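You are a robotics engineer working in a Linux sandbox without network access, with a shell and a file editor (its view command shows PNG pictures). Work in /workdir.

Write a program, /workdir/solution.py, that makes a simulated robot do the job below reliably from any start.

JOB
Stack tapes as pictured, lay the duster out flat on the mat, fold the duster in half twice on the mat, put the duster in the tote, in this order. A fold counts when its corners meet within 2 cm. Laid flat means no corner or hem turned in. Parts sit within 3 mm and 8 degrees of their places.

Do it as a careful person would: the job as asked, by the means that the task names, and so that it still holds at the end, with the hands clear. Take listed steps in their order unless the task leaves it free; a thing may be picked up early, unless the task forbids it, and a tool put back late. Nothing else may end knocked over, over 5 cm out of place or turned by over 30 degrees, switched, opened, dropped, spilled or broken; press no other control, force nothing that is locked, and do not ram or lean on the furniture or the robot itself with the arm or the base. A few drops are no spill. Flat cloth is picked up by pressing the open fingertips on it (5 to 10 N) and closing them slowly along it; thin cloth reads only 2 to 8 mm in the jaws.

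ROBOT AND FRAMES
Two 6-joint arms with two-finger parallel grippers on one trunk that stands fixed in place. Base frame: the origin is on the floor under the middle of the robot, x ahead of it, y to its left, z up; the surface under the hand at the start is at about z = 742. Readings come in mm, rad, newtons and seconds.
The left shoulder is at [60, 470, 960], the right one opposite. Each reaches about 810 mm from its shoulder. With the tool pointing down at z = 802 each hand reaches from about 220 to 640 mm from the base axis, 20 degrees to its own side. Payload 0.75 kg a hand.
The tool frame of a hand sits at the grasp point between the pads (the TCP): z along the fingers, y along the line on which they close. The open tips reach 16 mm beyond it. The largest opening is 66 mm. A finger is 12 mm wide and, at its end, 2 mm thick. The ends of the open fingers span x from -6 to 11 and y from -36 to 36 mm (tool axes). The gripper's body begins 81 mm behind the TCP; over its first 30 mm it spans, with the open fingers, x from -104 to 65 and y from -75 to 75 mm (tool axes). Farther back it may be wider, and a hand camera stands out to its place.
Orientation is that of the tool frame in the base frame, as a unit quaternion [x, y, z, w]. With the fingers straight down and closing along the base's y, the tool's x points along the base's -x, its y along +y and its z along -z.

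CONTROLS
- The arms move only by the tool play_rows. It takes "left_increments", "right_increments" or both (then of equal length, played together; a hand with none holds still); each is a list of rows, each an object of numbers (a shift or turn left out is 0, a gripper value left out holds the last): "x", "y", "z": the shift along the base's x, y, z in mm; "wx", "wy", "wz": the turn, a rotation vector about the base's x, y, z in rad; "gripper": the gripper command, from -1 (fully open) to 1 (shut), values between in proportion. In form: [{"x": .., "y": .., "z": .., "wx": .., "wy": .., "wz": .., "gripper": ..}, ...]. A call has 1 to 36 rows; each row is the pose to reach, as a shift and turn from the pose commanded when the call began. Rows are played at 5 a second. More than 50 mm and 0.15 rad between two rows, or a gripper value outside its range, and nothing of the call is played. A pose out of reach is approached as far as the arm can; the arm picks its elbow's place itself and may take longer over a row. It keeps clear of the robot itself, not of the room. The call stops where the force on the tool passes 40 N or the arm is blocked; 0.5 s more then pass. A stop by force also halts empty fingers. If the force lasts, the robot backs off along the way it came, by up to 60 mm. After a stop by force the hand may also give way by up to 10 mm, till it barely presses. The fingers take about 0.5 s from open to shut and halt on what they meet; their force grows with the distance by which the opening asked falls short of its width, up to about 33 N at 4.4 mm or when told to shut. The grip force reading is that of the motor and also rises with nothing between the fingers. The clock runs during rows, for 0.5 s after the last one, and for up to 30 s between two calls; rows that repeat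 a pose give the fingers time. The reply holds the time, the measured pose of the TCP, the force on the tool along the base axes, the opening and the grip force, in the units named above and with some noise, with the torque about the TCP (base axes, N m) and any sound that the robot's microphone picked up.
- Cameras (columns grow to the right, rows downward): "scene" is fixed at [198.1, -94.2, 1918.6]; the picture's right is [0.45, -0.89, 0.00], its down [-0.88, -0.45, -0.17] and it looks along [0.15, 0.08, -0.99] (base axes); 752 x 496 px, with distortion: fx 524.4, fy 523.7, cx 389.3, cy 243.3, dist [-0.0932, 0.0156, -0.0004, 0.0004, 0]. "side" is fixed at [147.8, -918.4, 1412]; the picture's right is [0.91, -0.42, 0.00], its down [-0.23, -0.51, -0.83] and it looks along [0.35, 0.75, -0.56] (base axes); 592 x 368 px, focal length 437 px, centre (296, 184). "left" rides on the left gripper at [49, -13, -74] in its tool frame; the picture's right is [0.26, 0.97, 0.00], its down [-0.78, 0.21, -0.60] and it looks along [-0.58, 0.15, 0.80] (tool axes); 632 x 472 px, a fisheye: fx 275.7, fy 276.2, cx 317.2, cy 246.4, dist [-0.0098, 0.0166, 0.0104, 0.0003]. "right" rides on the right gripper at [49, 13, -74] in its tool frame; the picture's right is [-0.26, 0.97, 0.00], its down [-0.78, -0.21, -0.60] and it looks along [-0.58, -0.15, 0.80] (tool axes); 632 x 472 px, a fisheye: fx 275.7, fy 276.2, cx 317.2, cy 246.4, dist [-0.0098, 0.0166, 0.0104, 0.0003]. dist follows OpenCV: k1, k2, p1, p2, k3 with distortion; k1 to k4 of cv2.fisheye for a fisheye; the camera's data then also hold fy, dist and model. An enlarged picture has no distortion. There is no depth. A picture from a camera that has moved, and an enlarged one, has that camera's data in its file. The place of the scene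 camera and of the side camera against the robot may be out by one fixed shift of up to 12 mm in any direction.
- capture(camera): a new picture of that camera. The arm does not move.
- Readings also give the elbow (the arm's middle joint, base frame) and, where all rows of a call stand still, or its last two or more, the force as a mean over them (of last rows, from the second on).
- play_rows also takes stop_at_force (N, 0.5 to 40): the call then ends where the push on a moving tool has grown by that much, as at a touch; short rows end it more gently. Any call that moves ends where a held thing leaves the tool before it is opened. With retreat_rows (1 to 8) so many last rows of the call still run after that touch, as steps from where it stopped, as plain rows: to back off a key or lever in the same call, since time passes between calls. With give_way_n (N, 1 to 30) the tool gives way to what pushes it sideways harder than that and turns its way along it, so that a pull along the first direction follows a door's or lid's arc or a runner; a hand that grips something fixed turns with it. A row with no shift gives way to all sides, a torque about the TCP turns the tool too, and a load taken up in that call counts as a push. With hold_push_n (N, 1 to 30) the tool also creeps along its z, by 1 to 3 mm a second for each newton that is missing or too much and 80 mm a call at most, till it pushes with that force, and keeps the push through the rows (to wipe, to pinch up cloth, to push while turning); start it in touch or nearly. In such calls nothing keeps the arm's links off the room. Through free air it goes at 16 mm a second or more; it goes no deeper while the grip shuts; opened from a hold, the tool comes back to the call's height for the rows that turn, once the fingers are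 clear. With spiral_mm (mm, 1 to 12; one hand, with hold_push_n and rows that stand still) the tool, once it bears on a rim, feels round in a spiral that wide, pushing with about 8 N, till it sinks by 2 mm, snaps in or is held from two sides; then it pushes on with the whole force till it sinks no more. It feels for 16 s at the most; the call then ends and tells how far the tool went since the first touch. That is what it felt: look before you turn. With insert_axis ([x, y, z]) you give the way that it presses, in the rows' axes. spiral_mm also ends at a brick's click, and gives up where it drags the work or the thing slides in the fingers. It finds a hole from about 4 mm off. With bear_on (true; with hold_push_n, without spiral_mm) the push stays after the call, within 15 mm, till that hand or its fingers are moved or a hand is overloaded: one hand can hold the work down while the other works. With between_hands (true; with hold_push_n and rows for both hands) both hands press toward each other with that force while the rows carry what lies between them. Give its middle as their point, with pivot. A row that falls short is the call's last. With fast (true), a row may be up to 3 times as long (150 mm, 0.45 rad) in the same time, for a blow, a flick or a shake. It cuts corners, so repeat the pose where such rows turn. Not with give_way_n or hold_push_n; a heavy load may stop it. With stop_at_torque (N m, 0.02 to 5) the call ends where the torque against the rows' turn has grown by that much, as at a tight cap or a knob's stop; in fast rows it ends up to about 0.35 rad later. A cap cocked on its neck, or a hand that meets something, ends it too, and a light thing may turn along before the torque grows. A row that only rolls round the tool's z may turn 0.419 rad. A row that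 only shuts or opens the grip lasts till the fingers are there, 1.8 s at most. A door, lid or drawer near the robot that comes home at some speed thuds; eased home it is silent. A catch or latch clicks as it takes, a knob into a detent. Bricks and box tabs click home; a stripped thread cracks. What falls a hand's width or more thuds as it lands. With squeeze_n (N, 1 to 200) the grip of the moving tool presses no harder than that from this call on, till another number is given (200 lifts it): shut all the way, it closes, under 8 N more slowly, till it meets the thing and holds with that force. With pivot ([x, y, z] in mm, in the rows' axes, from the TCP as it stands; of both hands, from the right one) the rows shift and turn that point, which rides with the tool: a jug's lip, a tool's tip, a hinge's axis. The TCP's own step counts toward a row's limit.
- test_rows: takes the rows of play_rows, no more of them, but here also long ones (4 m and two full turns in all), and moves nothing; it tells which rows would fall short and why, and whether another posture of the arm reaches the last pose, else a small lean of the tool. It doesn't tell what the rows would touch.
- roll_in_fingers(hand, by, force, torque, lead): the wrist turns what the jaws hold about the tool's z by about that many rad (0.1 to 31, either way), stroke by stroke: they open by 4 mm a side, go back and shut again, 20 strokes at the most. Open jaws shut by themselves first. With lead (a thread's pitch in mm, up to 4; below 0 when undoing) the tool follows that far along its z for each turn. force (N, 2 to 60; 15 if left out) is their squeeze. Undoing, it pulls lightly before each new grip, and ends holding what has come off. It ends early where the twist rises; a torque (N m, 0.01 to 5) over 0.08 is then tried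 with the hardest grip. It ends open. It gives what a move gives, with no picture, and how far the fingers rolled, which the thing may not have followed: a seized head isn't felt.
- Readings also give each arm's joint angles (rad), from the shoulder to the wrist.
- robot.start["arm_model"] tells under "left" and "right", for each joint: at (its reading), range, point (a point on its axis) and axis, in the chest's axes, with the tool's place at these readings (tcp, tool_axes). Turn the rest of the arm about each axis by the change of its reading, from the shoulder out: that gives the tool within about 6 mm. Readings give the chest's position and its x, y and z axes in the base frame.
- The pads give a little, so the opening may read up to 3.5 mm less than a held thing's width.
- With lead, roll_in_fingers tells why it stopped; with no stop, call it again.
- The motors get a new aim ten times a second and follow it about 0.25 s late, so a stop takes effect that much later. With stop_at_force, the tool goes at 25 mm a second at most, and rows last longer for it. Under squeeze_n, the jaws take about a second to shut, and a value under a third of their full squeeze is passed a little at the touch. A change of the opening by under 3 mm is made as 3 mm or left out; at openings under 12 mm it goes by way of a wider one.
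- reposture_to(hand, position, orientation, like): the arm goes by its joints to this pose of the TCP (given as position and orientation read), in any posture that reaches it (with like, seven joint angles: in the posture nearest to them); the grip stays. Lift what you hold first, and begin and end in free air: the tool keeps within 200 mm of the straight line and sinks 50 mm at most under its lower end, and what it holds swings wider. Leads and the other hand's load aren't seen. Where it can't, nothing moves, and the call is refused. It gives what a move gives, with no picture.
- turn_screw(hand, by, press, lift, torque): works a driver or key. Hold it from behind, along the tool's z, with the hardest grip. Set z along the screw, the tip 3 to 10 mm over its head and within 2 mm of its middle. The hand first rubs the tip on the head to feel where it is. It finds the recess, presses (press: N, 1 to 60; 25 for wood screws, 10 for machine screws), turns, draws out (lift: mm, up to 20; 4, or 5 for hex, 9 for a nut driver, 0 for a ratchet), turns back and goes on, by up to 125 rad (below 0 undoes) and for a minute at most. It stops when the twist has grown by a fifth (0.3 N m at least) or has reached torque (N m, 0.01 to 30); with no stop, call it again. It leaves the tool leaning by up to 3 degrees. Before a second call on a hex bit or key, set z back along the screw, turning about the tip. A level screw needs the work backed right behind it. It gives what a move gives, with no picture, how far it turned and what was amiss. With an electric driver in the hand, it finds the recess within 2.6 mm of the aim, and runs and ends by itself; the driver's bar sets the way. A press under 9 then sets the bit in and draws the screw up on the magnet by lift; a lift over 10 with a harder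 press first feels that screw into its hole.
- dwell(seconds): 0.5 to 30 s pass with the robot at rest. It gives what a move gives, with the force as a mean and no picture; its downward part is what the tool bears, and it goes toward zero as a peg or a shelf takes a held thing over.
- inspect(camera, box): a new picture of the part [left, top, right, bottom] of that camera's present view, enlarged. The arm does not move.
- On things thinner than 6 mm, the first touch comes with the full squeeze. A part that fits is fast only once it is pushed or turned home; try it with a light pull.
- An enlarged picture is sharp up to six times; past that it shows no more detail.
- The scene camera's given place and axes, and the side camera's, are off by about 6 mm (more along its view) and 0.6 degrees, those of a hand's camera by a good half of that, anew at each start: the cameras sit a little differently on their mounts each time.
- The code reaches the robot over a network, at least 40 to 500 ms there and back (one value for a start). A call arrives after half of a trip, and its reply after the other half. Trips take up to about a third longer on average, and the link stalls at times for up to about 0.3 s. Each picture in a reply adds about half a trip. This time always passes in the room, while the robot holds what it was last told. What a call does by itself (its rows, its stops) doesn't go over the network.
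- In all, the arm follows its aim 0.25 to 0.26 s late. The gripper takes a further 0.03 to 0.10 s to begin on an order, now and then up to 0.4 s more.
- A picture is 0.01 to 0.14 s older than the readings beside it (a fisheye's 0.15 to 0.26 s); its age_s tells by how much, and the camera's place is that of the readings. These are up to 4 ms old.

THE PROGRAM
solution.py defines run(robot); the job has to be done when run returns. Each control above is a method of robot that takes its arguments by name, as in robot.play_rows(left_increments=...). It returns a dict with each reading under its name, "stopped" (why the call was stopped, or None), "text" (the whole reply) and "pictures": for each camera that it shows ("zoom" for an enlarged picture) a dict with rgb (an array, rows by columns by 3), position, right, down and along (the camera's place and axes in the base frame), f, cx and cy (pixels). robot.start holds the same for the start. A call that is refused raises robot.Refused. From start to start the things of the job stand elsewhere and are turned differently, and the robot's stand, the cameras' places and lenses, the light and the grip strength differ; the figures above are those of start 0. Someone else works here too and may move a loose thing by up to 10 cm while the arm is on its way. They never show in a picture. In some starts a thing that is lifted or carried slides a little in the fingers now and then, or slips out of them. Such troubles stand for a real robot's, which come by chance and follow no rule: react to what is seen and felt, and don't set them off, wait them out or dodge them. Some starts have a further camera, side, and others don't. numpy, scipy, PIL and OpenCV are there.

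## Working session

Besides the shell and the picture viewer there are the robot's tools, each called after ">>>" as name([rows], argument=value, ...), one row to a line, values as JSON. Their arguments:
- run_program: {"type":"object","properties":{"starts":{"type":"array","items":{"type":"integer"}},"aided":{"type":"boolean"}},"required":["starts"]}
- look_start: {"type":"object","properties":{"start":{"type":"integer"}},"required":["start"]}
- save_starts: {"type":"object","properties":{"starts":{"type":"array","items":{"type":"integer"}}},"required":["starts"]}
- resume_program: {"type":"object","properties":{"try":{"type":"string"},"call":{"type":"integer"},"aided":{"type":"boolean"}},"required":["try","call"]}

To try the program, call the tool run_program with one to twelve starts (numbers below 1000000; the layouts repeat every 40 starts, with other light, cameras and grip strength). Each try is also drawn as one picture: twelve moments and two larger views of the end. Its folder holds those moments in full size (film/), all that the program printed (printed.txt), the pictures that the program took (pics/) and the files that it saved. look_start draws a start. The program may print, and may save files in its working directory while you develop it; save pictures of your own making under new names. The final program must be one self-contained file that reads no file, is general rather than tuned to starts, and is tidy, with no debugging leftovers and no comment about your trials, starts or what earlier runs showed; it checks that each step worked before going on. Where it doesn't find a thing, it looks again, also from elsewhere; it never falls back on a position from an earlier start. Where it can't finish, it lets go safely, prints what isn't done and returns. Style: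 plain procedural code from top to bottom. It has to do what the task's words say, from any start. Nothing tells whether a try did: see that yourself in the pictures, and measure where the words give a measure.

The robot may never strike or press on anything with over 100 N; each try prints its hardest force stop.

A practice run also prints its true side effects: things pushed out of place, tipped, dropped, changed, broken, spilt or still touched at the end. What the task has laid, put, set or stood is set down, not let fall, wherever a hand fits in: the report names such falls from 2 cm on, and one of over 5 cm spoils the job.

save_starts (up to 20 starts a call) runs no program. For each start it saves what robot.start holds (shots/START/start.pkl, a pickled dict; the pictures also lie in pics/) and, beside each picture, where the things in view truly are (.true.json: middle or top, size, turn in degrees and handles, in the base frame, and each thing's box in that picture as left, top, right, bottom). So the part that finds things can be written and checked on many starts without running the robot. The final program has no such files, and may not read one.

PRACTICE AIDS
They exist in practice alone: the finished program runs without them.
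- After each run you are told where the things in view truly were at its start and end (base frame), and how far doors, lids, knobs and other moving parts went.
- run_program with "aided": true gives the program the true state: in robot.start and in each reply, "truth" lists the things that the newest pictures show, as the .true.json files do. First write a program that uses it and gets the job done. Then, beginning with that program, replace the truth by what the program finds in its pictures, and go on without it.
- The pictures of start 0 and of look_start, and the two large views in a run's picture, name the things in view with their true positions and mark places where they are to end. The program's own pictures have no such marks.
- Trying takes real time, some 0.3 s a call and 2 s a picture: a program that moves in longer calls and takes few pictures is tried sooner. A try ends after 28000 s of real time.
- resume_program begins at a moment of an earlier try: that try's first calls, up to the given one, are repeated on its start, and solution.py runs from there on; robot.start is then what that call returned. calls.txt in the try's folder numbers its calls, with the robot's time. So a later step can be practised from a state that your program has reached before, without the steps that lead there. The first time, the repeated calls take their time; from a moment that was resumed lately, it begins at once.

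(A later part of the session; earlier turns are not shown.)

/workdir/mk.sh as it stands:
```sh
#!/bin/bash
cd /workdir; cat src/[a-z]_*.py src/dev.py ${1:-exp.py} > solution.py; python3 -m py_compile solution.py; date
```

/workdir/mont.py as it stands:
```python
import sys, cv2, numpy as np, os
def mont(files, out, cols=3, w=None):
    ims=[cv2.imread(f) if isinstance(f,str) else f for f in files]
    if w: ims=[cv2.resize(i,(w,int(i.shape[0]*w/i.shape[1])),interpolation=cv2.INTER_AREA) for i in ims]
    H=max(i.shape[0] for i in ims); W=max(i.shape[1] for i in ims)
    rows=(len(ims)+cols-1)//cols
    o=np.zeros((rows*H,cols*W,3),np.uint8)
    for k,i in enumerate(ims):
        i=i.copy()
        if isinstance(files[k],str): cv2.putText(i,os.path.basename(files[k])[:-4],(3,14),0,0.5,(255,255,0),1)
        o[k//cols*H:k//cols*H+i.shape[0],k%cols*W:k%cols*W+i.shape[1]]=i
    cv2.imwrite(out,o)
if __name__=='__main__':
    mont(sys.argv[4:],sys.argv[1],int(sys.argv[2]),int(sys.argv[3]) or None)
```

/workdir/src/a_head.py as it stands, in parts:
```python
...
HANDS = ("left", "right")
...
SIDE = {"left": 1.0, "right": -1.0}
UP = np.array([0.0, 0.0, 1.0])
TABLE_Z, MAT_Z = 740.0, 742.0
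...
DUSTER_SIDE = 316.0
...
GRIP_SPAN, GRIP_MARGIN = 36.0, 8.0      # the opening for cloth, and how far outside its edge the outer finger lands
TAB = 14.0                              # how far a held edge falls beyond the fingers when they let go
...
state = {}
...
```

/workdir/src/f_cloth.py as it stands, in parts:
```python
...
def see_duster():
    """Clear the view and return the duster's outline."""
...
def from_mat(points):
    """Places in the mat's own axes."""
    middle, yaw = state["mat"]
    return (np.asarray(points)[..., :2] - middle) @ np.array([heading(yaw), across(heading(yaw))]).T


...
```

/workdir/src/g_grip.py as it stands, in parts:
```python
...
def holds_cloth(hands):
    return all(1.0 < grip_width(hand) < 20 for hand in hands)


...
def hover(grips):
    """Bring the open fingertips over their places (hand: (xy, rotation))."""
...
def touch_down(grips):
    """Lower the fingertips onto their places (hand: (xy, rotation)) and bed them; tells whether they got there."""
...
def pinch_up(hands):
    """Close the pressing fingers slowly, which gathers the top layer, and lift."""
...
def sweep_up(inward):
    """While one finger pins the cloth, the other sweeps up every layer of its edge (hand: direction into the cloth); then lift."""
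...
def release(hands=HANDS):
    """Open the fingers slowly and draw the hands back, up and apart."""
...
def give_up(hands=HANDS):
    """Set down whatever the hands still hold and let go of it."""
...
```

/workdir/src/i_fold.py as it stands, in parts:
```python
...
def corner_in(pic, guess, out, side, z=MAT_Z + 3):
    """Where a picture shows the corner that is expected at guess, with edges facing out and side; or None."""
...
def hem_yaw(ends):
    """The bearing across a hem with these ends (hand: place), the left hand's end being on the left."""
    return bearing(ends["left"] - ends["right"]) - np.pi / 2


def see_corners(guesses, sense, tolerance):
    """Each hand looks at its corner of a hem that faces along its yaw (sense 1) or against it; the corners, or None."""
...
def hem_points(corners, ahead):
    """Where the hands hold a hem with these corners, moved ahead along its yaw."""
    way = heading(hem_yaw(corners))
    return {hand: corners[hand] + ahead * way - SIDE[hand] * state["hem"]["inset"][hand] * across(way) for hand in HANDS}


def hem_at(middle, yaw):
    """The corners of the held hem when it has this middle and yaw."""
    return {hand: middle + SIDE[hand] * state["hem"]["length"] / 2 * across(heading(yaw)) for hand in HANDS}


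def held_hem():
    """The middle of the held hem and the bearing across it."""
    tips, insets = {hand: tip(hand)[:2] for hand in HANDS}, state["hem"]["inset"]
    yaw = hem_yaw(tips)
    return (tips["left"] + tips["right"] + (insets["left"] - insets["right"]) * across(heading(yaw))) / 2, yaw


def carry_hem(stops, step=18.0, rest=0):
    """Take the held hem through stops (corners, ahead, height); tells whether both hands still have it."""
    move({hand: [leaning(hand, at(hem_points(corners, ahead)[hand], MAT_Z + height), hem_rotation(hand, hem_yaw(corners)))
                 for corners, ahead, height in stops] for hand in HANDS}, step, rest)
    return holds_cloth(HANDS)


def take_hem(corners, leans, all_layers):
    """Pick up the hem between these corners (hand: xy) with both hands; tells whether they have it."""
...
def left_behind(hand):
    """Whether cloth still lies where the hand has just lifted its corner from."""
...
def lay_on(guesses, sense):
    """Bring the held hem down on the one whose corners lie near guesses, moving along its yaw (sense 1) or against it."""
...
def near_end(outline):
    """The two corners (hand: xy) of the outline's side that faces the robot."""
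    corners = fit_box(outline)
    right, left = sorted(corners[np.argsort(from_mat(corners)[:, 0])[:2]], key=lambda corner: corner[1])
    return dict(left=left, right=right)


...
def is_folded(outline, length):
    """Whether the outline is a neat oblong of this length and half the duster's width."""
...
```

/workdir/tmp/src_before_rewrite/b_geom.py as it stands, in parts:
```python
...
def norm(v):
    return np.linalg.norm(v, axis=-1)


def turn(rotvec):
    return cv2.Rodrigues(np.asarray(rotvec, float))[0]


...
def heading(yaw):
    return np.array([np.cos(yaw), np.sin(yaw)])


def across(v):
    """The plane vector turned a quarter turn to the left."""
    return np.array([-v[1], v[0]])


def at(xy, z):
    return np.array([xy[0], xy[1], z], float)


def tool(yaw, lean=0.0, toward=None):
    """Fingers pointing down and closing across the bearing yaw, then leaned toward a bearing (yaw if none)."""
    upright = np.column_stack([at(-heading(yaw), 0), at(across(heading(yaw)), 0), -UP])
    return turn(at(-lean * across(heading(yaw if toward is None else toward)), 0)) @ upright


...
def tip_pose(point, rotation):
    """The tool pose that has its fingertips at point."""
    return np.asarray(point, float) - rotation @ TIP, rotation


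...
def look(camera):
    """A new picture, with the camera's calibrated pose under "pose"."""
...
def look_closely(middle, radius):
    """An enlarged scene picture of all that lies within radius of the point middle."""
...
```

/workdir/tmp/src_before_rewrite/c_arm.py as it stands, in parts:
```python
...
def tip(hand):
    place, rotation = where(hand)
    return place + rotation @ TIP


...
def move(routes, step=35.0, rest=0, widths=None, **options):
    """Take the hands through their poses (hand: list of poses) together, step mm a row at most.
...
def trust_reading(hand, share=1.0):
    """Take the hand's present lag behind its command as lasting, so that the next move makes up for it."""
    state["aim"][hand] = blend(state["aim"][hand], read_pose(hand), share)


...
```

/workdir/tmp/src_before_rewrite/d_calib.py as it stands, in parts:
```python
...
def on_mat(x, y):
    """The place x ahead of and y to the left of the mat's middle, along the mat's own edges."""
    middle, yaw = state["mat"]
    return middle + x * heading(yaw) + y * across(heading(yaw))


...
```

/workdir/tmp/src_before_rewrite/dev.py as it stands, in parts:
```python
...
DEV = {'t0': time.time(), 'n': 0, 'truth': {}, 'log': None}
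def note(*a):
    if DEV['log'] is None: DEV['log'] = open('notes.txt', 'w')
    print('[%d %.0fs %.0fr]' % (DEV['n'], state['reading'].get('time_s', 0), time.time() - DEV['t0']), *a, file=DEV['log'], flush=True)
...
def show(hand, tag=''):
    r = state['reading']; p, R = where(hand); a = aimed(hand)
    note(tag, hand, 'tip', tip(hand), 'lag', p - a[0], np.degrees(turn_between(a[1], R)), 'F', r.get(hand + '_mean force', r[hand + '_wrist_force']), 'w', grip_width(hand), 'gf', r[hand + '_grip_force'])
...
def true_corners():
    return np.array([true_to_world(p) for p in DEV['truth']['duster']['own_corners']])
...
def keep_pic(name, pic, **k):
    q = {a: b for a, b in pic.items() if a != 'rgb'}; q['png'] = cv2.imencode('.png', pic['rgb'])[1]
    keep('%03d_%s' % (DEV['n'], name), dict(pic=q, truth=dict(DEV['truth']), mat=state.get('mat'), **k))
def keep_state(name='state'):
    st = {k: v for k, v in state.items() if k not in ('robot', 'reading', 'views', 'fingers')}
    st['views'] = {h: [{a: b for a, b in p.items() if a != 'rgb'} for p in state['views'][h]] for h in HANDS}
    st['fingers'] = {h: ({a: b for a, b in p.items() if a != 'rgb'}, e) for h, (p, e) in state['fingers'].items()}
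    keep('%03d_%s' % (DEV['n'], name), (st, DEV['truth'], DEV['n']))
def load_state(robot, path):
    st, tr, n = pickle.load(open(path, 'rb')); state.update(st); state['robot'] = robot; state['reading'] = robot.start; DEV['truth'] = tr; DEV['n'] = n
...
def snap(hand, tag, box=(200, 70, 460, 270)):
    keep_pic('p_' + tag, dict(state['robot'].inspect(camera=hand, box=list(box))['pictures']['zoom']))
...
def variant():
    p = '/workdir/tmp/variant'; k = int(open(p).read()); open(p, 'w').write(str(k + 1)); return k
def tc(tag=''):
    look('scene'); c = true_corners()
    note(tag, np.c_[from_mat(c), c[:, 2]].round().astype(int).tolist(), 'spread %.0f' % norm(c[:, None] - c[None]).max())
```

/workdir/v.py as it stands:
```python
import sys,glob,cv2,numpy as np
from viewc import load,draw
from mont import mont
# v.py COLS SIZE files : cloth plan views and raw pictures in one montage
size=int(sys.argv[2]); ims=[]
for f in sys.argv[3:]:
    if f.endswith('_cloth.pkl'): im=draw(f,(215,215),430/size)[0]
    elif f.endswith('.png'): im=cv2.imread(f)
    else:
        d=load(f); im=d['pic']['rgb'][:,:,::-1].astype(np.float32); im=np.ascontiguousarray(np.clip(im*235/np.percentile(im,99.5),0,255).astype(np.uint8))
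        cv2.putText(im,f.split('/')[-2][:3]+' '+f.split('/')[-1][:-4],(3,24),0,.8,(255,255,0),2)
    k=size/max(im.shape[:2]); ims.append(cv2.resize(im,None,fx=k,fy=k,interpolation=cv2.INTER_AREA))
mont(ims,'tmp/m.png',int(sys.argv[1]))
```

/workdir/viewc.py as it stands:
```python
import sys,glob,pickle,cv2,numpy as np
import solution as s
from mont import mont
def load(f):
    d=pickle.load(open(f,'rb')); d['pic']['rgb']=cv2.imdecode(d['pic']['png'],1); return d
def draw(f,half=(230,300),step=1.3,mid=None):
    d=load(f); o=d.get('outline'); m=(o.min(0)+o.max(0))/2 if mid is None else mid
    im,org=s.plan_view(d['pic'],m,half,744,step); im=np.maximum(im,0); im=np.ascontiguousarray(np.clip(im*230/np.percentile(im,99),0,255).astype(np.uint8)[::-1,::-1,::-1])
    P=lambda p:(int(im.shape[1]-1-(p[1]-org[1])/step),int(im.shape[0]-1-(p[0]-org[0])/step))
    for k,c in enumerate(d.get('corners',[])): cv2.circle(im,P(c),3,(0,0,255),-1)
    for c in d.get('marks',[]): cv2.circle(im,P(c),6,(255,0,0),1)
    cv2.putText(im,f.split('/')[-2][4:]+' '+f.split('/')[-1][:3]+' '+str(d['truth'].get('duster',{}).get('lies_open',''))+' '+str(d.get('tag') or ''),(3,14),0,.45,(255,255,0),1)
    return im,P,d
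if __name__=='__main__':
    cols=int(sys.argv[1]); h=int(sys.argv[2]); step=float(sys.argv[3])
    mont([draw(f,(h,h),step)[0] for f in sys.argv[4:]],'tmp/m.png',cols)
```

>>> resume_program(try="046_start8", call=356, aided=true)

```text
start 8: the program ran to its end; ended at 812 s after 28 calls; force stops 0; side effects: none; picture: runs/050_start8/film.png
truly, at the start (base frame, mm): black tape roll middle [396.0, 115.0, 749.0], turned -11.0 degrees; red tape roll middle [309.0, 249.0, 749.0], turned 6.0 degrees; green tape roll middle [380.0, 397.0, 749.0], turned 81.0 degrees; yellow tape roll middle [308.0, 141.0, 749.0], turned -86.0 degrees; duster middle [532.0, 192.0, 757.0], its own corners [[586.0, 217.0, 741.0], [600.0, 140.0, 767.0], [443.0, 171.0, 742.0], [454.0, 286.0, 742.0]], 25% lying open; mat top [418.0, -118.0, 742.0], turned -90.0 degrees; tote top [463.0, -453.0, 744.0], turned -90.0 degrees; tote middle [418.0, -453.0, 782.0], turned -90.0 degrees
truly, at the end (base frame, mm): black tape roll middle [301.0, -453.0, 753.0], turned -49.0 degrees; red tape roll middle [302.0, -452.0, 772.0], turned -76.0 degrees; green tape roll middle [303.0, -453.0, 791.0], turned -29.0 degrees; yellow tape roll middle [302.0, -454.0, 810.0], turned -158.0 degrees; duster middle [428.0, -112.0, 745.0], its own corners [[277.0, -265.0, 743.0], [578.0, -265.0, 746.0], [582.0, 38.0, 757.0], [286.0, 37.0, 756.0]], 96% lying open; mat top [418.0, -118.0, 742.0], turned -90.0 degrees; tote top [463.0, -453.0, 744.0], turned -90.0 degrees; tote middle [418.0, -453.0, 782.0], turned -90.0 degrees; wire hank middle [295.0, -931.0, 753.0], turned 90.0 degrees
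```

>>> resume_program(try="046_start8", call=356, aided=true)

```text
start 8: the program ran to its end; ended at 828 s after 35 calls; force stops 0; side effects: none; picture: runs/051_start8/film.png
truly, at the start (base frame, mm): black tape roll middle [396.0, 115.0, 749.0], turned -11.0 degrees; red tape roll middle [309.0, 249.0, 749.0], turned 6.0 degrees; green tape roll middle [380.0, 397.0, 749.0], turned 81.0 degrees; yellow tape roll middle [308.0, 141.0, 749.0], turned -86.0 degrees; duster middle [532.0, 192.0, 757.0], its own corners [[586.0, 217.0, 741.0], [600.0, 140.0, 767.0], [443.0, 171.0, 742.0], [454.0, 286.0, 742.0]], 25% lying open; mat top [418.0, -118.0, 742.0], turned -90.0 degrees; tote top [463.0, -453.0, 744.0], turned -90.0 degrees; tote middle [418.0, -453.0, 782.0], turned -90.0 degrees
truly, at the end (base frame, mm): black tape roll middle [301.0, -453.0, 753.0], turned -49.0 degrees; red tape roll middle [302.0, -452.0, 772.0], turned -76.0 degrees; green tape roll middle [303.0, -453.0, 791.0], turned -29.0 degrees; yellow tape roll middle [302.0, -454.0, 810.0], turned -158.0 degrees; duster middle [437.0, -44.0, 746.0], its own corners [[291.0, 33.0, 745.0], [291.0, 38.0, 743.0], [595.0, 13.0, 743.0], [595.0, 16.0, 756.0]], 49% lying open; mat top [418.0, -118.0, 742.0], turned -90.0 degrees; tote top [463.0, -453.0, 744.0], turned -90.0 degrees; tote middle [418.0, -453.0, 782.0], turned -90.0 degrees; wire hank middle [295.0, -931.0, 753.0], turned 90.0 degrees
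```

```bash
cd /workdir; for d in $(ls -d runs/* | tail -n 4); do echo $d; grep -e VARI -e hold -e lifted -e mid -e ' low' -e PAIRS -e corner -e 'cloth open' -e GIVE -e stopped $d/notes.txt | cut -c1-150; done; python3 v.py 6 300 $(for d in $(ls -d runs/* | tail -n 4); do ls $d/*_p_low* $d/*_cloth.pkl $d/*_p_f1.pkl; ls $d/*_cloth.pkl; done)
```

```text
runs/048_start8
[356 758s 1r] VARIANT 0
[358 763s 4r] corner left [ 3.5 -3.5]
[359 763s 5r] corner right [4.8 2. ]
[368 778s 20r] corner left [ 1.4 -0.3]
[369 778s 21r] corner right [0.5 0.7]
[369 778s 21r] hold {'left': (29.6, 15.3), 'right': (29.7, 12.7)}
[372 792s 39r] lifted left tip [291.7  38.2 773.3] lag [0. 0. 0.] [-0. -0. -0.] F [0.0, -2.9, -4.7] w 1.9 gf 32.8
[372 792s 39r] lifted right tip [ 288.5 -253.9  781.6] lag [0. 0. 0.] [ 0. -0.  0.] F [-0.9, 0.4, -5.4] w 2.2 gf 33.2
[376 807s 63r] corner left [-0.9 24. ]
[377 807s 65r] corner right [-19.   23.1]
[378 807s 67r] mid [[-161, 50, 822], [-133, 164, 743], [174, 144, 743], [126, 67, 817]] spread 357
[381 815s 77r] low [-0.4 -0.9  0.2] left tip [582.   14.3 757.2] lag [-0.9  0.4  0.2] [ 0.  -0.2  0.1] F [1.5, -1.5, 1.8] w 1.9 gf 33.0
[382 815s 78r] low [-0.3 -1.2 -0.1] right tip [293.4  29.5 756.9] lag [-1.   0.4 -0.1] [-0.1  0.1  0. ] F [-3.1, -11.7, 1.1] w 2.2 gf 33.5
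[389 832s 91r] cloth open 0.48 0.49 [[-137, 158, 745], [-133, 164, 743], [174, 144, 743], [163, 147, 762]]
[389 832s 91r] PAIRS [([-4.0, -6.0, 2.0], 7), ([-11.0, 3.0, 19.0], 22)] [745.0, 743.0, 743.0, 762.0]
runs/049_start8
[356 758s 1r] VARIANT 1
[358 763s 4r] corner left [ 3.2 -3.4]
[359 763s 5r] corner right [4.8 2. ]
[368 778s 20r] corner left [-2.9  0.3]
[369 778s 22r] corner right [ 2.1 -0.1]
[369 778s 22r] hold {'left': (35.9, 17.0), 'right': (31.3, 10.8)}
[370 778s 25r] stopped: stopped in row 3 (left hand): the held thing left the tool; the commanded pose is now the measured one
[373 792s 37r] lifted left tip [298.3  33.9 780.9] lag [-0. -0.  0.] [-0.  0. -0.] F [0.7, -2.1, -4.3] w 4.3 gf 5.1
[373 792s 37r] lifted right tip [ 293.6 -257.4  784.6] lag [ 0. -0.  0.] [0. 0. 0.] F [-0.1, 0.0, -5.6] w 1.9 gf 33.6
[377 807s 61r] corner left [ 8.1 28. ]
[378 807s 63r] corner right [-17.9  31. ]
[379 807s 65r] mid [[-163, 51, 818], [-125, 163, 743], [180, 134, 743], [133, 63, 811]] spread 361
[382 815s 75r] low [-0.9  1.4 -0.3] left tip [586.1   2.2 756.7] lag [ 1.4  0.8 -0.3] [-0.1 -0.2  0. ] F [-8.8, 6.6, 2.9] w 2.2 gf 32.7
[383 815s 76r] low [ 1.   0.5 -0.4] right tip [300.3  23.  756.6] lag [ 0.5 -1.  -0.4] [-0.1  0.1  0.1] F [-4.6, -11.3, 1.5] w 1.9 gf 32.9
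[390 832s 91r] cloth open 0.48 0.49 [[-131, 150, 749], [-125, 163, 743], [178, 137, 743], [169, 129, 757]]
[390 832s 91r] PAIRS [([-6.0, -13.0, 6.0], 16), ([-9.0, -8.0, 14.0], 18)] [749.0, 743.0, 743.0, 757.0]
runs/050_start8
[356 758s 1r] VARIANT 2
[358 763s 4r] corner left [ 3.1 -3.1]
[359 763s 5r] corner right [4.8 2. ]
[368 778s 20r] corner left [ 0.7 -1.2]
[369 778s 22r] corner right [0.9 0.7]
[369 778s 22r] hold {'left': (35.4, 28.9), 'right': (34.8, 26.1)}
[370 778s 25r] stopped: stopped in row 5 (left hand): the held thing left the tool; the commanded pose is now the measured one
[373 792s 37r] lifted left tip [296.3  21.9 779.6] lag [0. 0. 0.] [-0.  0. -0.] F [1.7, -2.8, -4.4] w 0.6 gf 0.1
[373 792s 37r] lifted right tip [ 295.4 -240.8  783.4] lag [0. 0. 0.] [ 0.  0. -0.] F [1.3, 0.7, -5.3] w 1.9 gf 32.6
[373 792s 37r] GIVE UP {'left': 0.6, 'right': 1.9}
[380 807s 47r] cloth open 0.96 0.96 [[-141, -147, 743], [160, -147, 746], [164, 156, 757], [-132, 155, 756]]
[380 807s 47r] PAIRS [([-301.0, 0.0, -3.0], 301), ([-296.0, -1.0, -1.0], 296)] [743.0, 746.0, 757.0, 756.0]
runs/051_start8
[356 758s 1r] VARIANT 3
[358 763s 4r] corner left [ 3.4 -2.7]
[359 763s 5r] corner right [4.7 1. ]
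[368 778s 19r] corner left [ 1.1 -0.8]
[369 778s 21r] corner right [0.8 0.9]
[369 778s 21r] hold {'left': (30.3, 34.7), 'right': (27.5, 31.3)}
[372 785s 29r] lifted left tip [291.8  16.1 775.7] lag [0. 0. 0.] [ 0.  0. -0.] F [0.9, -6.3, -4.3] w 1.9 gf 32.8
[372 785s 29r] lifted right tip [ 284.6 -237.6  780.9] lag [ 0. -0.  0.] [ 0. -0.  0.] F [0.3, 1.7, -5.8] w 2.2 gf 33.0
[376 800s 54r] corner left [10.1 27.8]
[377 800s 56r] corner right [-10.9  29.1]
[378 800s 57r] mid [[-156, 52, 821], [-127, 156, 743], [169, 127, 743], [133, 54, 829]] spread 343
[381 808s 70r] low [-0.2  0.5  1.3] left tip [567.7   4.4 758.3] lag [0.4 0.2 1.3] [ 0.  -0.3 -0.1] F [-9.9, 7.8, 3.5] w 1.9 gf 33.4
[382 808s 72r] low [0.5 0.3 0.3] right tip [319.3  19.4 757.3] lag [ 0.4 -0.5  0.3] [ 0.1  0.2 -0.1] F [-4.2, -10.6, 1.6] w 2.2 gf 33.0
[389 825s 86r] cloth open 0.48 0.49 [[-127, 151, 745], [-127, 156, 743], [177, 131, 743], [177, 134, 756]]
[389 825s 86r] PAIRS [([-0.0, -5.0, 2.0], 5), ([-0.0, 3.0, 13.0], 13)] [745.0, 743.0, 743.0, 756.0]ls: cannot access 'runs/050_start8/*_p_low*': No such file or directory
```

View /workdir/tmp/m.png

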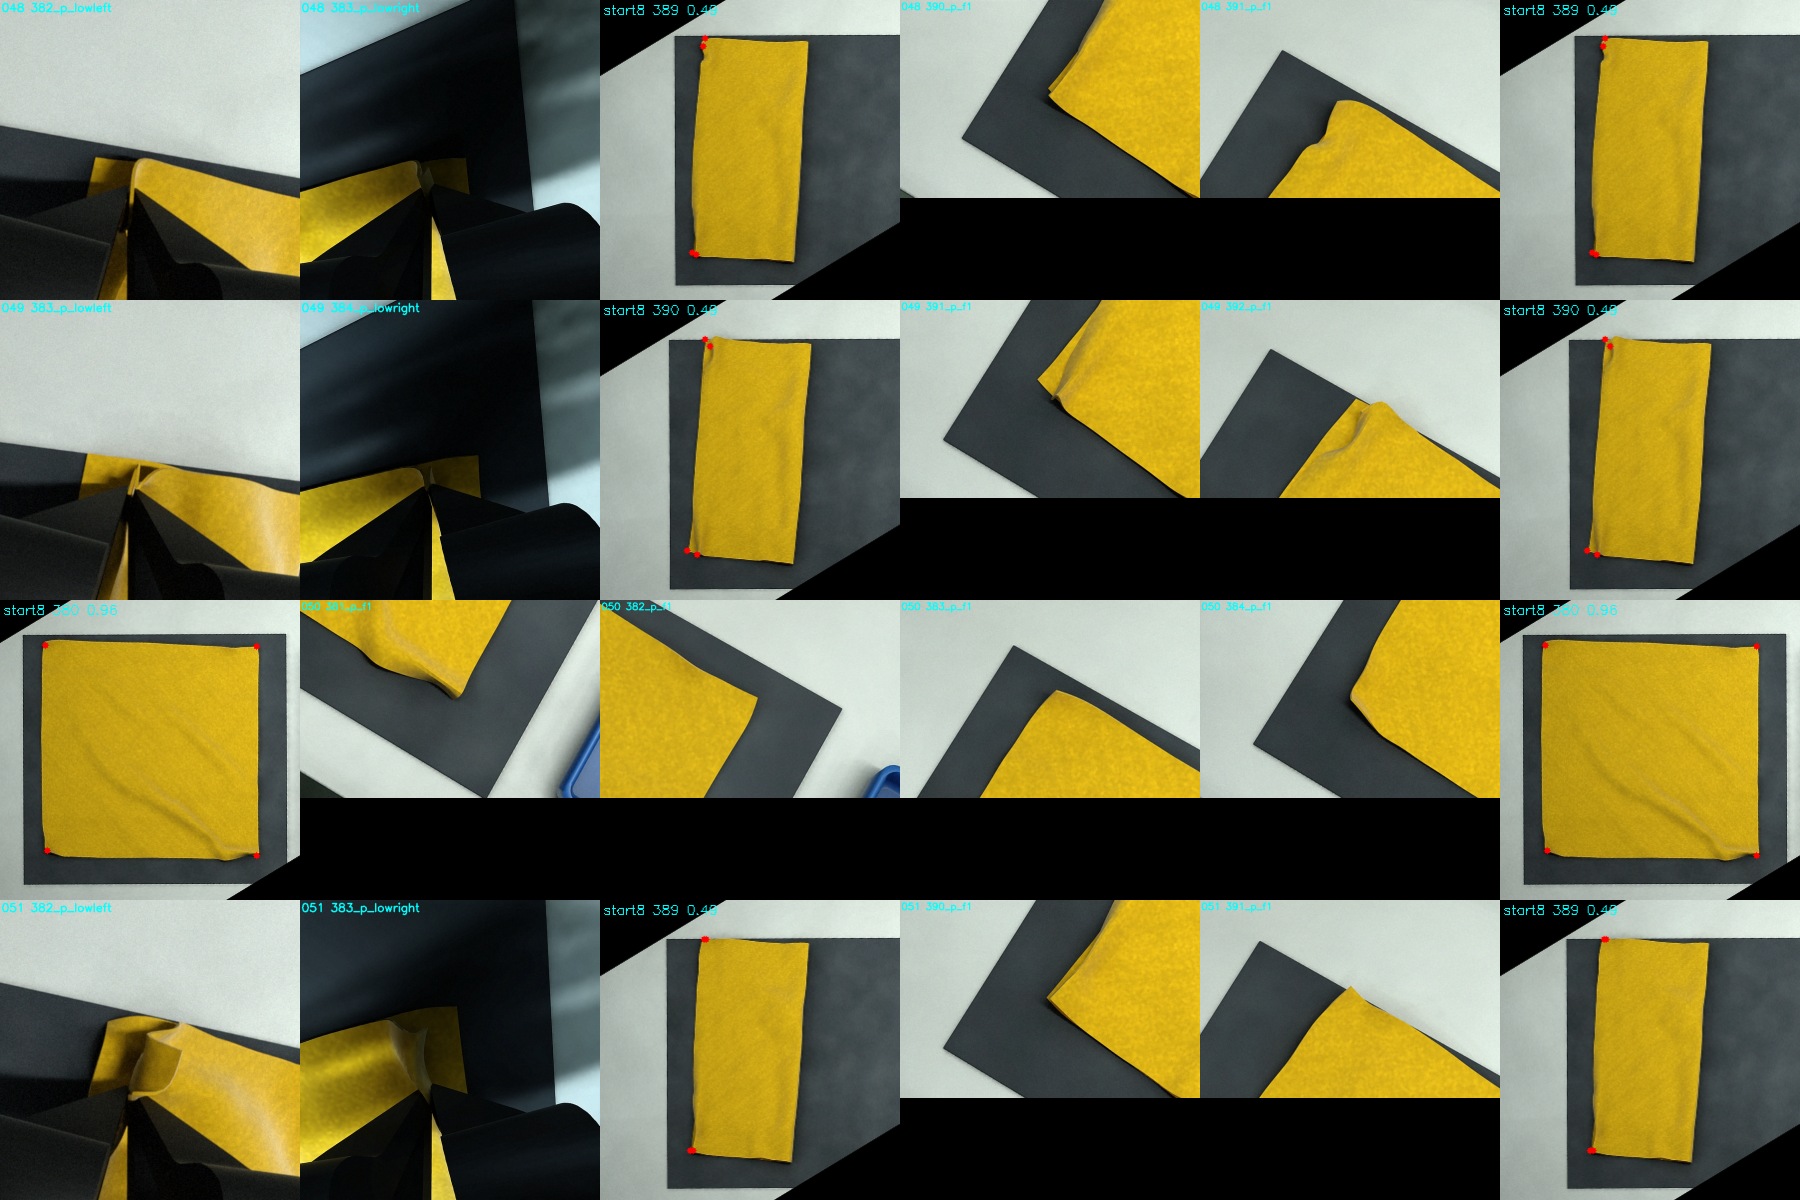

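```bash
cd /workdir && cat > tmp/common.py <<'EOF'
def zoom_corners(tag):
    c = true_corners()
    done = []
    for p in c:
        if all(norm(p - q) > 60 for q in done):
            done.append(p); keep_pic('p_' + tag, look_closely(at(p, MAT_Z), 55), corners=c)
def pairs():
    c = true_corners(); m = np.c_[from_mat(c), c[:, 2]]
    k = min(([(0, 1), (3, 2)], [(0, 3), (1, 2)]), key=lambda ps: sum(norm(c[a] - c[b]) for a, b in ps))
    note('PAIRS', [((m[a] - m[b]).round().tolist(), round(float(norm(c[a] - c[b])))) for a, b in k], c[:, 2].tolist())
EOF
cat tmp/common.py >> src/dev.py
cat > exp.py <<'EOF'
def fold_drape2(outline):
    if not take_hem(near_end(outline), dict(left=0.48, right=0.58), True) or left_behind("left"):
        return give_up()
    tc('held')
    start, start_yaw = held_hem()
    free, half, yaw = DUSTER_SIDE - 22, DUSTER_SIDE / 2, state["mat"][1]
    goal = on_mat(-70, np.clip(-state["mat"][0][1], -60, 60))
    run_up = 80
    corners = hem_at(goal, yaw)
    rise = [(hem_at(start + share ** 2 * (goal - start), start_yaw + share ** 2 * (yaw - start_yaw)), -run_up * share ** 2,
             (free + 22) * min(1, 1.3 * share)) for share in np.linspace(0.15, 1, 7)]
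    if not carry_hem(rise, 30, 5):
        return give_up()
    for hand in HANDS:
        trust_reading(hand, 0.5)
    tc('top')
    carry_hem([(corners, 12 - run_up, free + 8), (corners, 40, free - 28), (corners, 75, free - 45), (corners, half - 15, free - half)])
    for hand in HANDS:
        trust_reading(hand, 0.5)
    tc('turn')
    return lay_on(corners, -1)

@guarded
def run(robot):
    load_state(robot, '/workdir/runs/051_start8/389_state.pkl')
    v = variant()
    drape, DEV['tab'], inset = [(0, 22, 28), (1, 20, 28), (1, 20, 12)][v]
    DEV['inset'] = dict(left=inset, right=8)
    note('VARIANT', v)
    o = pickle.load(open('/workdir/runs/051_start8/389_cloth.pkl', 'rb'))['outline']
    (fold_drape2 if drape else fold_again)(o)
    o = see_duster(); is_folded(o, DUSTER_SIDE / 2); tc('F2'); zoom_corners('f2')
EOF
./mk.sh; echo 0 > tmp/variant; tail -n 4 runs/051_start8/calls.txt
```

```text
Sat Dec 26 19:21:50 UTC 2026
388 825.6 s capture
389 826.4 s inspect
390 827.1 s inspect
391 827.8 s inspect
```

>>> resume_program(try="051_start8", call=389, aided=true)

```text
start 8: the program ran to its end; ended at 906 s after 43 calls; force stops 0; side effects: none; picture: runs/052_start8/film.png
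truly, at the start (base frame, mm): black tape roll middle [396.0, 115.0, 749.0], turned -11.0 degrees; red tape roll middle [309.0, 249.0, 749.0], turned 6.0 degrees; green tape roll middle [380.0, 397.0, 749.0], turned 81.0 degrees; yellow tape roll middle [308.0, 141.0, 749.0], turned -86.0 degrees; duster middle [532.0, 192.0, 757.0], its own corners [[586.0, 217.0, 741.0], [600.0, 140.0, 767.0], [443.0, 171.0, 742.0], [454.0, 286.0, 742.0]], 25% lying open; mat top [418.0, -118.0, 742.0], turned -90.0 degrees; tote top [463.0, -453.0, 744.0], turned -90.0 degrees; tote middle [418.0, -453.0, 782.0], turned -90.0 degrees
truly, at the end (base frame, mm): black tape roll middle [301.0, -453.0, 753.0], turned -49.0 degrees; red tape roll middle [302.0, -452.0, 772.0], turned -76.0 degrees; green tape roll middle [303.0, -453.0, 791.0], turned -29.0 degrees; yellow tape roll middle [302.0, -454.0, 810.0], turned -158.0 degrees; duster middle [409.0, -34.0, 748.0], its own corners [[476.0, 33.0, 775.0], [471.0, 26.0, 773.0], [476.0, 33.0, 743.0], [470.0, 39.0, 751.0]], 26% lying open; mat top [418.0, -118.0, 742.0], turned -90.0 degrees; tote top [463.0, -453.0, 744.0], turned -90.0 degrees; tote middle [418.0, -453.0, 782.0], turned -90.0 degrees; wire hank middle [295.0, -931.0, 753.0], turned 90.0 degrees
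```

>>> resume_program(try="051_start8", call=389, aided=true)

```text
start 8: the program ran to its end; ended at 909 s after 48 calls; force stops 0; side effects: none; picture: runs/053_start8/film.png
truly, at the start (base frame, mm): black tape roll middle [396.0, 115.0, 749.0], turned -11.0 degrees; red tape roll middle [309.0, 249.0, 749.0], turned 6.0 degrees; green tape roll middle [380.0, 397.0, 749.0], turned 81.0 degrees; yellow tape roll middle [308.0, 141.0, 749.0], turned -86.0 degrees; duster middle [532.0, 192.0, 757.0], its own corners [[586.0, 217.0, 741.0], [600.0, 140.0, 767.0], [443.0, 171.0, 742.0], [454.0, 286.0, 742.0]], 25% lying open; mat top [418.0, -118.0, 742.0], turned -90.0 degrees; tote top [463.0, -453.0, 744.0], turned -90.0 degrees; tote middle [418.0, -453.0, 782.0], turned -90.0 degrees
truly, at the end (base frame, mm): black tape roll middle [301.0, -453.0, 753.0], turned -49.0 degrees; red tape roll middle [302.0, -452.0, 772.0], turned -76.0 degrees; green tape roll middle [303.0, -453.0, 791.0], turned -29.0 degrees; yellow tape roll middle [302.0, -454.0, 810.0], turned -158.0 degrees; duster middle [378.0, -105.0, 752.0], its own corners [[392.0, -44.0, 752.0], [407.0, -175.0, 757.0], [272.0, -151.0, 743.0], [362.0, 17.0, 743.0]], 28% lying open; mat top [418.0, -118.0, 742.0], turned -90.0 degrees; tote top [463.0, -453.0, 744.0], turned -90.0 degrees; tote middle [418.0, -453.0, 782.0], turned -90.0 degrees; wire hank middle [295.0, -931.0, 753.0], turned 90.0 degrees
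```

```bash
cd /workdir; for d in $(ls -d runs/* | tail -n 2); do echo $d; grep -e VARI -e hold -e lifted -e ' low' -e spread -e corner -e 'cloth open' -e GIVE -e stopped -e behind -e said -e swept $d/notes.txt | cut -c1-170; done; python3 v.py 6 300 $(for d in $(ls -d runs/* | tail -n 2); do ls $d/*_p_low* $d/*_p_behind* $d/*_p_left.pkl $d/*_cloth.pkl $d/*_p_f2.pkl | tail -n 6; done)
```

```text
runs/052_start8
[389 826s 77r] VARIANT 0
[391 831s 80r] corner left [0.9 0.8]
[392 831s 81r] corner right [-1.4  5.7]
[402 848s 102r] corner left [0.2 0.8]
[403 848s 104r] corner right [  9.5 -13.9]
[403 848s 104r] hold {'left': (32.3, 31.9), 'right': (31.9, 10.6)}
[408 857s 119r] said: right hand out of reach, approached as far as the arm can: row 1 (row 1: joint 6 at its end (1 is at the shoulder); short by 2.0 mm and 0.017 rad)
[409 859s 122r] said: right hand out of reach, approached as far as the arm can: row 1 (row 1: joint 6 at its end (1 is at the shoulder); short by 4.0 mm and 0.052 rad)
[409 861s 122r] swept {'left': ['4/0.3', '8/0.1', '11/0.3', '19/0.2', '29/0.4', '32/0.1'], 'right': ['0/0.2', '11/-0.4', '13/-0.3', '20/-0.6', '22/-0.3', '24/-0.7']}
[411 869s 137r] lifted left tip [314.8   4.4 779.6] lag [0. 0. 0.] [ 0. -0.  0.] F [3.1, -6.9, -5.0] w 3.7 gf 33.0
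[411 869s 137r] lifted right tip [302.3 -94.9 777.7] lag [-0.  0. -0.] [-0.  0. -0.] F [4.8, 7.3, -6.1] w 3.4 gf 5.1
[412 869s 138r] left behind left 0.00
[413 869s 141r] held [[-109, 152, 786], [-113, 149, 771], [175, 129, 743], [167, 129, 756]] spread 290
[417 877s 154r] corner left [17.8 19.8]
[418 877s 156r] corner right [35.2 18.4]
[419 877s 158r] mid [[-53, 141, 837], [-59, 138, 823], [58, 152, 743], [48, 152, 756]] spread 146
[422 886s 169r] low [-2.1 -2.5  0.7] left tip [459.8   0.5 757.7] lag [-2.1 -2.4  0.7] [-0.3  0.1 -0.2] F [-6.7, 2.3, 2.7] w 3.4 gf 33.5
[423 886s 171r] low [-1.4  2.2  0.8] right tip [460.  -96.6 757.8] lag [-1.4  2.   0.8] [ 0.4 -0.2  0.3] F [-7.2, -1.6, 5.1] w 3.4 gf 5.8
[430 902s 187r] cloth open 0.26 0.26 [[58, 151, 775], [53, 144, 773], [58, 151, 743], [52, 157, 751]]
[431 902s 188r] F2 [[58, 151, 775], [53, 144, 773], [58, 151, 743], [52, 157, 751]] spread 32
runs/053_start8
[389 826s 1r] VARIANT 1
[391 831s 4r] corner left [0.9 0.8]
[392 831s 5r] corner right [-1.4  5.7]
[402 848s 25r] corner left [0.4 0.9]
[403 848s 27r] corner right [ 11.3 -13.6]
[403 848s 27r] hold {'left': (32.6, 31.8), 'right': (30.7, 10.8)}
[409 859s 45r] said: right hand out of reach, approached as far as the arm can: row 1 (row 1: joint 6 at its end (1 is at the shoulder); short by 3.0 mm and 0.035 rad)
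[409 861s 45r] swept {'left': ['3/0.1', '11/-0.1', '15/0.1', '18/0.1', '19/-0.1', '28/-0.1'], 'right': ['1/-0.0', '11/-0.2', '14/-0.4', '19/-0.6', '24/-0.4', '26/-0.5']}
[411 864s 52r] lifted left tip [318.8   6.9 778.1] lag [0. 0. 0.] [-0. -0. -0.] F [2.8, -6.2, -3.8] w 7.1 gf 23.0
[411 864s 52r] lifted right tip [304.1 -98.4 779.3] lag [0. 0. 0.] [-0.  0.  0.] F [4.4, 6.4, -5.1] w 1.9 gf 33.1
[412 864s 54r] left behind left 0.00
[413 864s 56r] held [[-113, 157, 788], [-109, 144, 771], [176, 130, 743], [170, 129, 755]] spread 294
[415 870s 65r] top [[-153, 129, 1071], [-165, -27, 946], [-154, 18, 743], [-120, 122, 766]] spread 346
[417 876s 74r] turn [[61, 134, 901], [51, -47, 773], [-144, -22, 743], [-57, 131, 743]] spread 302
[419 879s 79r] corner left [-5.6 13. ]
[420 879s 81r] corner right [-55.1 -25.6]
[421 879s 82r] mid [[6, 133, 824], [60, -45, 761], [-143, -23, 743], [-57, 131, 743]] spread 230
[424 888s 93r] low [-10.1 -14.1   2.1] left tip [343.  -21.1 759.1] lag [-13.4 -11.    2.1] [-0.2 -0.1 -1.8] F [0.7, -27.5, -4.6] w 7.4 gf 25.0
[425 888s 94r] low [1.7 5.4 4.3] right tip [ 321.8 -144.5  761.3] lag [2.9 4.6 4.2] [ 0.6 -0.7  0.2] F [8.1, 23.0, 0.3] w 1.9 gf 33.5
[432 904s 109r] cloth open 0.28 0.28 [[-26, 74, 752], [-11, -57, 757], [-146, -33, 743], [-56, 135, 743]]
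[433 904s 110r] F2 [[-26, 74, 752], [-11, -57, 757], [-146, -33, 743], [-56, 135, 743]] spread 198
```

View /workdir/tmp/m.png

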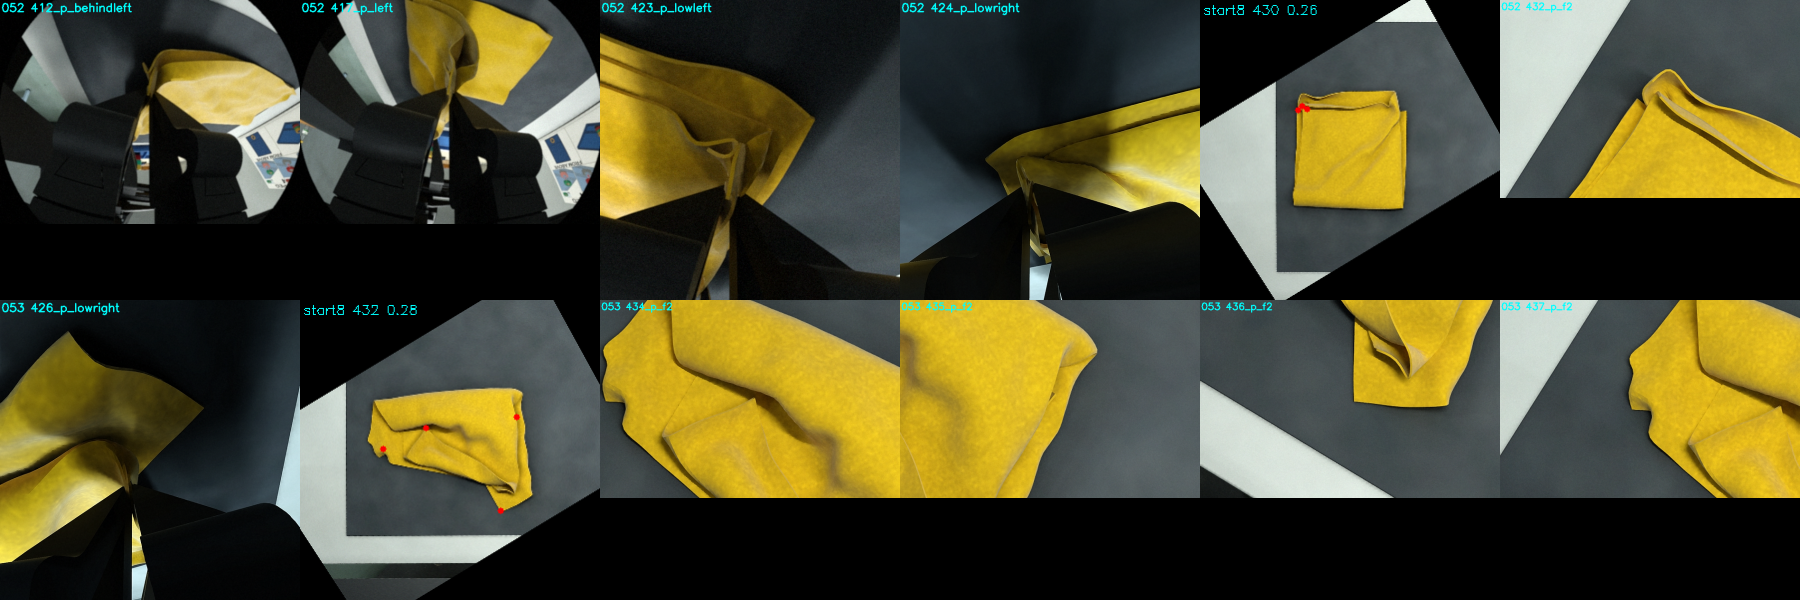

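```bash
cd /workdir && python3 -c "
import pickle,glob
d=pickle.load(open(glob.glob('shots/*/start.pkl')[0],'rb')); m=d['arm_model']['right']
print({k:(v if k!='joints' else [(j['at'],j['range']) for j in v]) for k,v in m.items()} if isinstance(m,dict) else m)"
cat > tmp/seq.py <<'EOF'
def take_corner(hand, corner, yaw, inset, lean, all_layers):
    way = heading(yaw); side = SIDE[hand] * across(way)
    rotation = tool(yaw - SIDE[hand] * np.pi / 2, lean)
    grips = lambda: {hand: (corner + (GRIP_SPAN / 2 - GRIP_MARGIN) * way - inset * side, rotation)}
    if not hover(grips()): return None
    pic = look(hand); seen = corner_in(pic, corner, -way, side); keep_pic('p_' + hand, pic)
    note('corner', hand, None if seen is None else (seen - corner) @ np.array([way, side]).T)
    if seen is not None and norm(seen - corner) < 18: corner = seen
    if not touch_down(grips()): return None
    pic = look(hand); seen = corner_in(pic, corner, -way, side); keep_pic('p_' + hand, pic)
    note('corner', hand, None if seen is None else (seen - corner) @ np.array([way, side]).T)
    if seen is not None and norm(seen - corner) < 8: corner = seen
    pinned = tip(hand)[:2] + GRIP_SPAN / 2 * way
    note('hold', hand, (pinned - corner) @ way, (corner - pinned) @ side)
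    ok = sweep_up({hand: way}) if all_layers else pinch_up([hand])
    return (corner, pinned) if ok else None

def take_end(outline):
    corners = near_end(outline); yaw = hem_yaw(corners); way = heading(yaw)
    got = take_corner('left', corners['left'], yaw, DEV.get('inset2', 30), 0.0, True)
    if not got: return False
    corners['left'], left = got
    state['hem'] = dict(corners=corners)
    tc('left up'); snap('left', 'up', (170, 20, 490, 260))
    if left_behind('left'): return False
    move({'left': [tip_pose(at(left, MAT_Z + 25), tool(yaw - np.pi / 2, 0.7))]}, 15)
    got = take_corner('right', corners['right'], yaw, 8, 0.45, DEV.get('rsweep'))
    if not got: return False
    corners['right'], right = got
    state['hem'] = dict(corners=corners, lean=dict(left=0.55, right=0.5), length=(corners['left'] - corners['right']) @ across(way) - 3,
                        inset=dict(left=(corners['left'] - left) @ across(way), right=(right - corners['right']) @ across(way)))
    note(state['hem'])
    return True

def lay_on2(guesses, sense):
    if not carry_hem([(guesses, -90 * sense, 78)], rest=2):
        return give_up()
    corners = see_corners(guesses, sense, 70) or guesses
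    yaw = hem_yaw(corners)
    corners = hem_at(corners['left'] - state['hem']['length'] / 2 * across(heading(yaw)), yaw)
    keep_state('mid'); tc('mid')  # DEV
    tab = DEV.get('tab', TAB)
    for distance, height in ((tab + 28, 42), (tab + 11, 25), (tab, 15)):
        for hand in HANDS:
            trust_reading(hand)
        carry_hem([(corners, -distance * sense, height)], 12, 1)
    for hand in HANDS: show(hand, 'low %s' % ((tip(hand) - at(hem_points(corners, -tab * sense)[hand], MAT_Z + 15)) @ turn(hem_yaw(corners) * UP))); snap(hand, 'low' + hand)  # DEV
    keep_state('low')  # DEV
    held = holds_cloth(HANDS)
    release()
    return held

def fold_drape2(outline):
    if not take_end(outline):
        return give_up()
    tc('held')
    start, start_yaw = held_hem()
    free, half, yaw = DUSTER_SIDE - 22, DUSTER_SIDE / 2, state["mat"][1]
    goal = on_mat(-70, np.clip(-state["mat"][0][1], -60, 60))
    run_up = 80
    corners = hem_at(goal, yaw)
    rise = [(hem_at(start + share ** 2 * (goal - start), start_yaw + share ** 2 * (yaw - start_yaw)), -run_up * share ** 2,
             (free + 22) * min(1, 1.3 * share)) for share in np.linspace(0.15, 1, 7)]
    if not carry_hem(rise, 30, 5):
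        return give_up()
    for hand in HANDS:
        trust_reading(hand, 0.5)
    tc('top'); keep_pic('p_top', look('left')); keep_state('top')
    carry_hem([(corners, 12 - run_up, free + 8), (corners, 40, free - 28), (corners, 75, free - 45), (corners, half - 15, free - half)])
    for hand in HANDS:
        trust_reading(hand, 0.5)
    tc('turn')
    return lay_on2(corners, -1)
EOF
cat tmp/seq.py > exp.py; cat >> exp.py <<'EOF'
@guarded
def run(robot):
    global GRIP_SPAN, GRIP_MARGIN
    load_state(robot, '/workdir/runs/051_start8/389_state.pkl')
    v = variant()
    GRIP_SPAN, DEV['tab'], DEV['inset2'], DEV['rsweep'] = [(36, 15, 32, 0), (42, 18, 28, 1)][v]
    note('VARIANT', v)
    o = pickle.load(open('/workdir/runs/051_start8/389_cloth.pkl', 'rb'))['outline']
    fold_drape2(o)
    o = see_duster(); is_folded(o, DUSTER_SIDE / 2); tc('F2'); zoom_corners('f2')
EOF
./mk.sh; echo 0 > tmp/variant
cat > s.sh <<'EOF'
#!/bin/bash
# s.sh N COLS SIZE PATTERN : notes and pictures of the newest N runs
cd /workdir; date; ds=$(ls -d runs/* | tail -n $1)
for d in $ds; do echo $d; grep -E "${G:-VARI|hold|lifted| low|spread|corner|GIVE|stopped|behind|said|swept|PAIRS|Error}" $d/notes.txt | sed -e 's/^\[\([0-9]*\)[^]]*\]/\1/; s/ lag.*F \[/ F [/' | cut -c1-${CUT:-170}; done
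python3 v.py $2 $3 $(for d in $ds; do ls $d/*.pkl | grep -E "$4" | head -n $2; done)
EOF
chmod +x s.sh
```

```text
{'at': [0.97808, 0.61837, 0.0, 0.94527, 0.00087, 1.59541, 0.97372], 'range': [[-3.05433, 3.05433], [-1.81514, 1.22173], [0.0, 0.0], [0.03491, 3.10669], [-3.05433, 3.05433], [-1.8326, 2.19911], [-3.05433, 3.05433]], 'point': [[60.0, -470.0, -48.1], [60.0, -470.0, 0.0], [60.0, -470.0, 0.0], [184.3, -285.5, 209.9], [296.0, -119.6, 211.4], [351.8, -36.7, 212.1], [350.7, -38.1, 107.3]], 'axis': [[0.0, 0.0, 1.0], [-0.8294, 0.5586, 0.0], [0.0, 0.0, 0.0], [-0.8294, 0.5586, 0.0], [0.5586, 0.8294, 0.0072], [-0.8294, 0.5586, 0.0009], [-0.0105, -0.0139, -0.9998]], 'slides': [False, False, False, False, False, False, False], 'tcp': [349.8, -39.5, 12.4], 'tool_axes': [[-0.9999, -0.0035, 0.0098], [-0.0037, 0.9999, -0.0139], [-0.0097, -0.0139, -0.9999]]}
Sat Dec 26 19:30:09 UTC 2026
```

>>> resume_program(try="051_start8", call=389, aided=true)

```text
start 8: the program ran to its end; ended at 915 s after 48 calls; force stops 0; side effects: none; picture: runs/054_start8/film.png
truly, at the start (base frame, mm): black tape roll middle [396.0, 115.0, 749.0], turned -11.0 degrees; red tape roll middle [309.0, 249.0, 749.0], turned 6.0 degrees; green tape roll middle [380.0, 397.0, 749.0], turned 81.0 degrees; yellow tape roll middle [308.0, 141.0, 749.0], turned -86.0 degrees; duster middle [532.0, 192.0, 757.0], its own corners [[586.0, 217.0, 741.0], [600.0, 140.0, 767.0], [443.0, 171.0, 742.0], [454.0, 286.0, 742.0]], 25% lying open; mat top [418.0, -118.0, 742.0], turned -90.0 degrees; tote top [463.0, -453.0, 744.0], turned -90.0 degrees; tote middle [418.0, -453.0, 782.0], turned -90.0 degrees
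truly, at the end (base frame, mm): black tape roll middle [301.0, -453.0, 753.0], turned -49.0 degrees; red tape roll middle [302.0, -452.0, 772.0], turned -76.0 degrees; green tape roll middle [303.0, -453.0, 791.0], turned -29.0 degrees; yellow tape roll middle [302.0, -454.0, 810.0], turned -158.0 degrees; duster middle [433.0, -46.0, 747.0], its own corners [[277.0, 26.0, 743.0], [286.0, 25.0, 743.0], [596.0, 13.0, 743.0], [583.0, 23.0, 755.0]], 49% lying open; mat top [418.0, -118.0, 742.0], turned -90.0 degrees; tote top [463.0, -453.0, 744.0], turned -90.0 degrees; tote middle [418.0, -453.0, 782.0], turned -90.0 degrees; wire hank middle [295.0, -931.0, 753.0], turned 90.0 degrees
```

>>> resume_program(try="051_start8", call=389, aided=true)

```text
start 8: the program ran to its end; ended at 884 s after 30 calls; force stops 0; side effects: none; picture: runs/055_start8/film.png
truly, at the start (base frame, mm): black tape roll middle [396.0, 115.0, 749.0], turned -11.0 degrees; red tape roll middle [309.0, 249.0, 749.0], turned 6.0 degrees; green tape roll middle [380.0, 397.0, 749.0], turned 81.0 degrees; yellow tape roll middle [308.0, 141.0, 749.0], turned -86.0 degrees; duster middle [532.0, 192.0, 757.0], its own corners [[586.0, 217.0, 741.0], [600.0, 140.0, 767.0], [443.0, 171.0, 742.0], [454.0, 286.0, 742.0]], 25% lying open; mat top [418.0, -118.0, 742.0], turned -90.0 degrees; tote top [463.0, -453.0, 744.0], turned -90.0 degrees; tote middle [418.0, -453.0, 782.0], turned -90.0 degrees
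truly, at the end (base frame, mm): black tape roll middle [301.0, -453.0, 753.0], turned -49.0 degrees; red tape roll middle [302.0, -452.0, 772.0], turned -76.0 degrees; green tape roll middle [303.0, -453.0, 791.0], turned -29.0 degrees; yellow tape roll middle [302.0, -454.0, 810.0], turned -158.0 degrees; duster middle [403.0, 173.0, 745.0], its own corners [[374.0, 341.0, 743.0], [375.0, 339.0, 741.0], [547.0, 77.0, 741.0], [548.0, 95.0, 753.0]], 49% lying open; mat top [418.0, -118.0, 742.0], turned -90.0 degrees; tote top [463.0, -453.0, 744.0], turned -90.0 degrees; tote middle [418.0, -453.0, 782.0], turned -90.0 degrees; wire hank middle [295.0, -931.0, 753.0], turned 90.0 degrees
```

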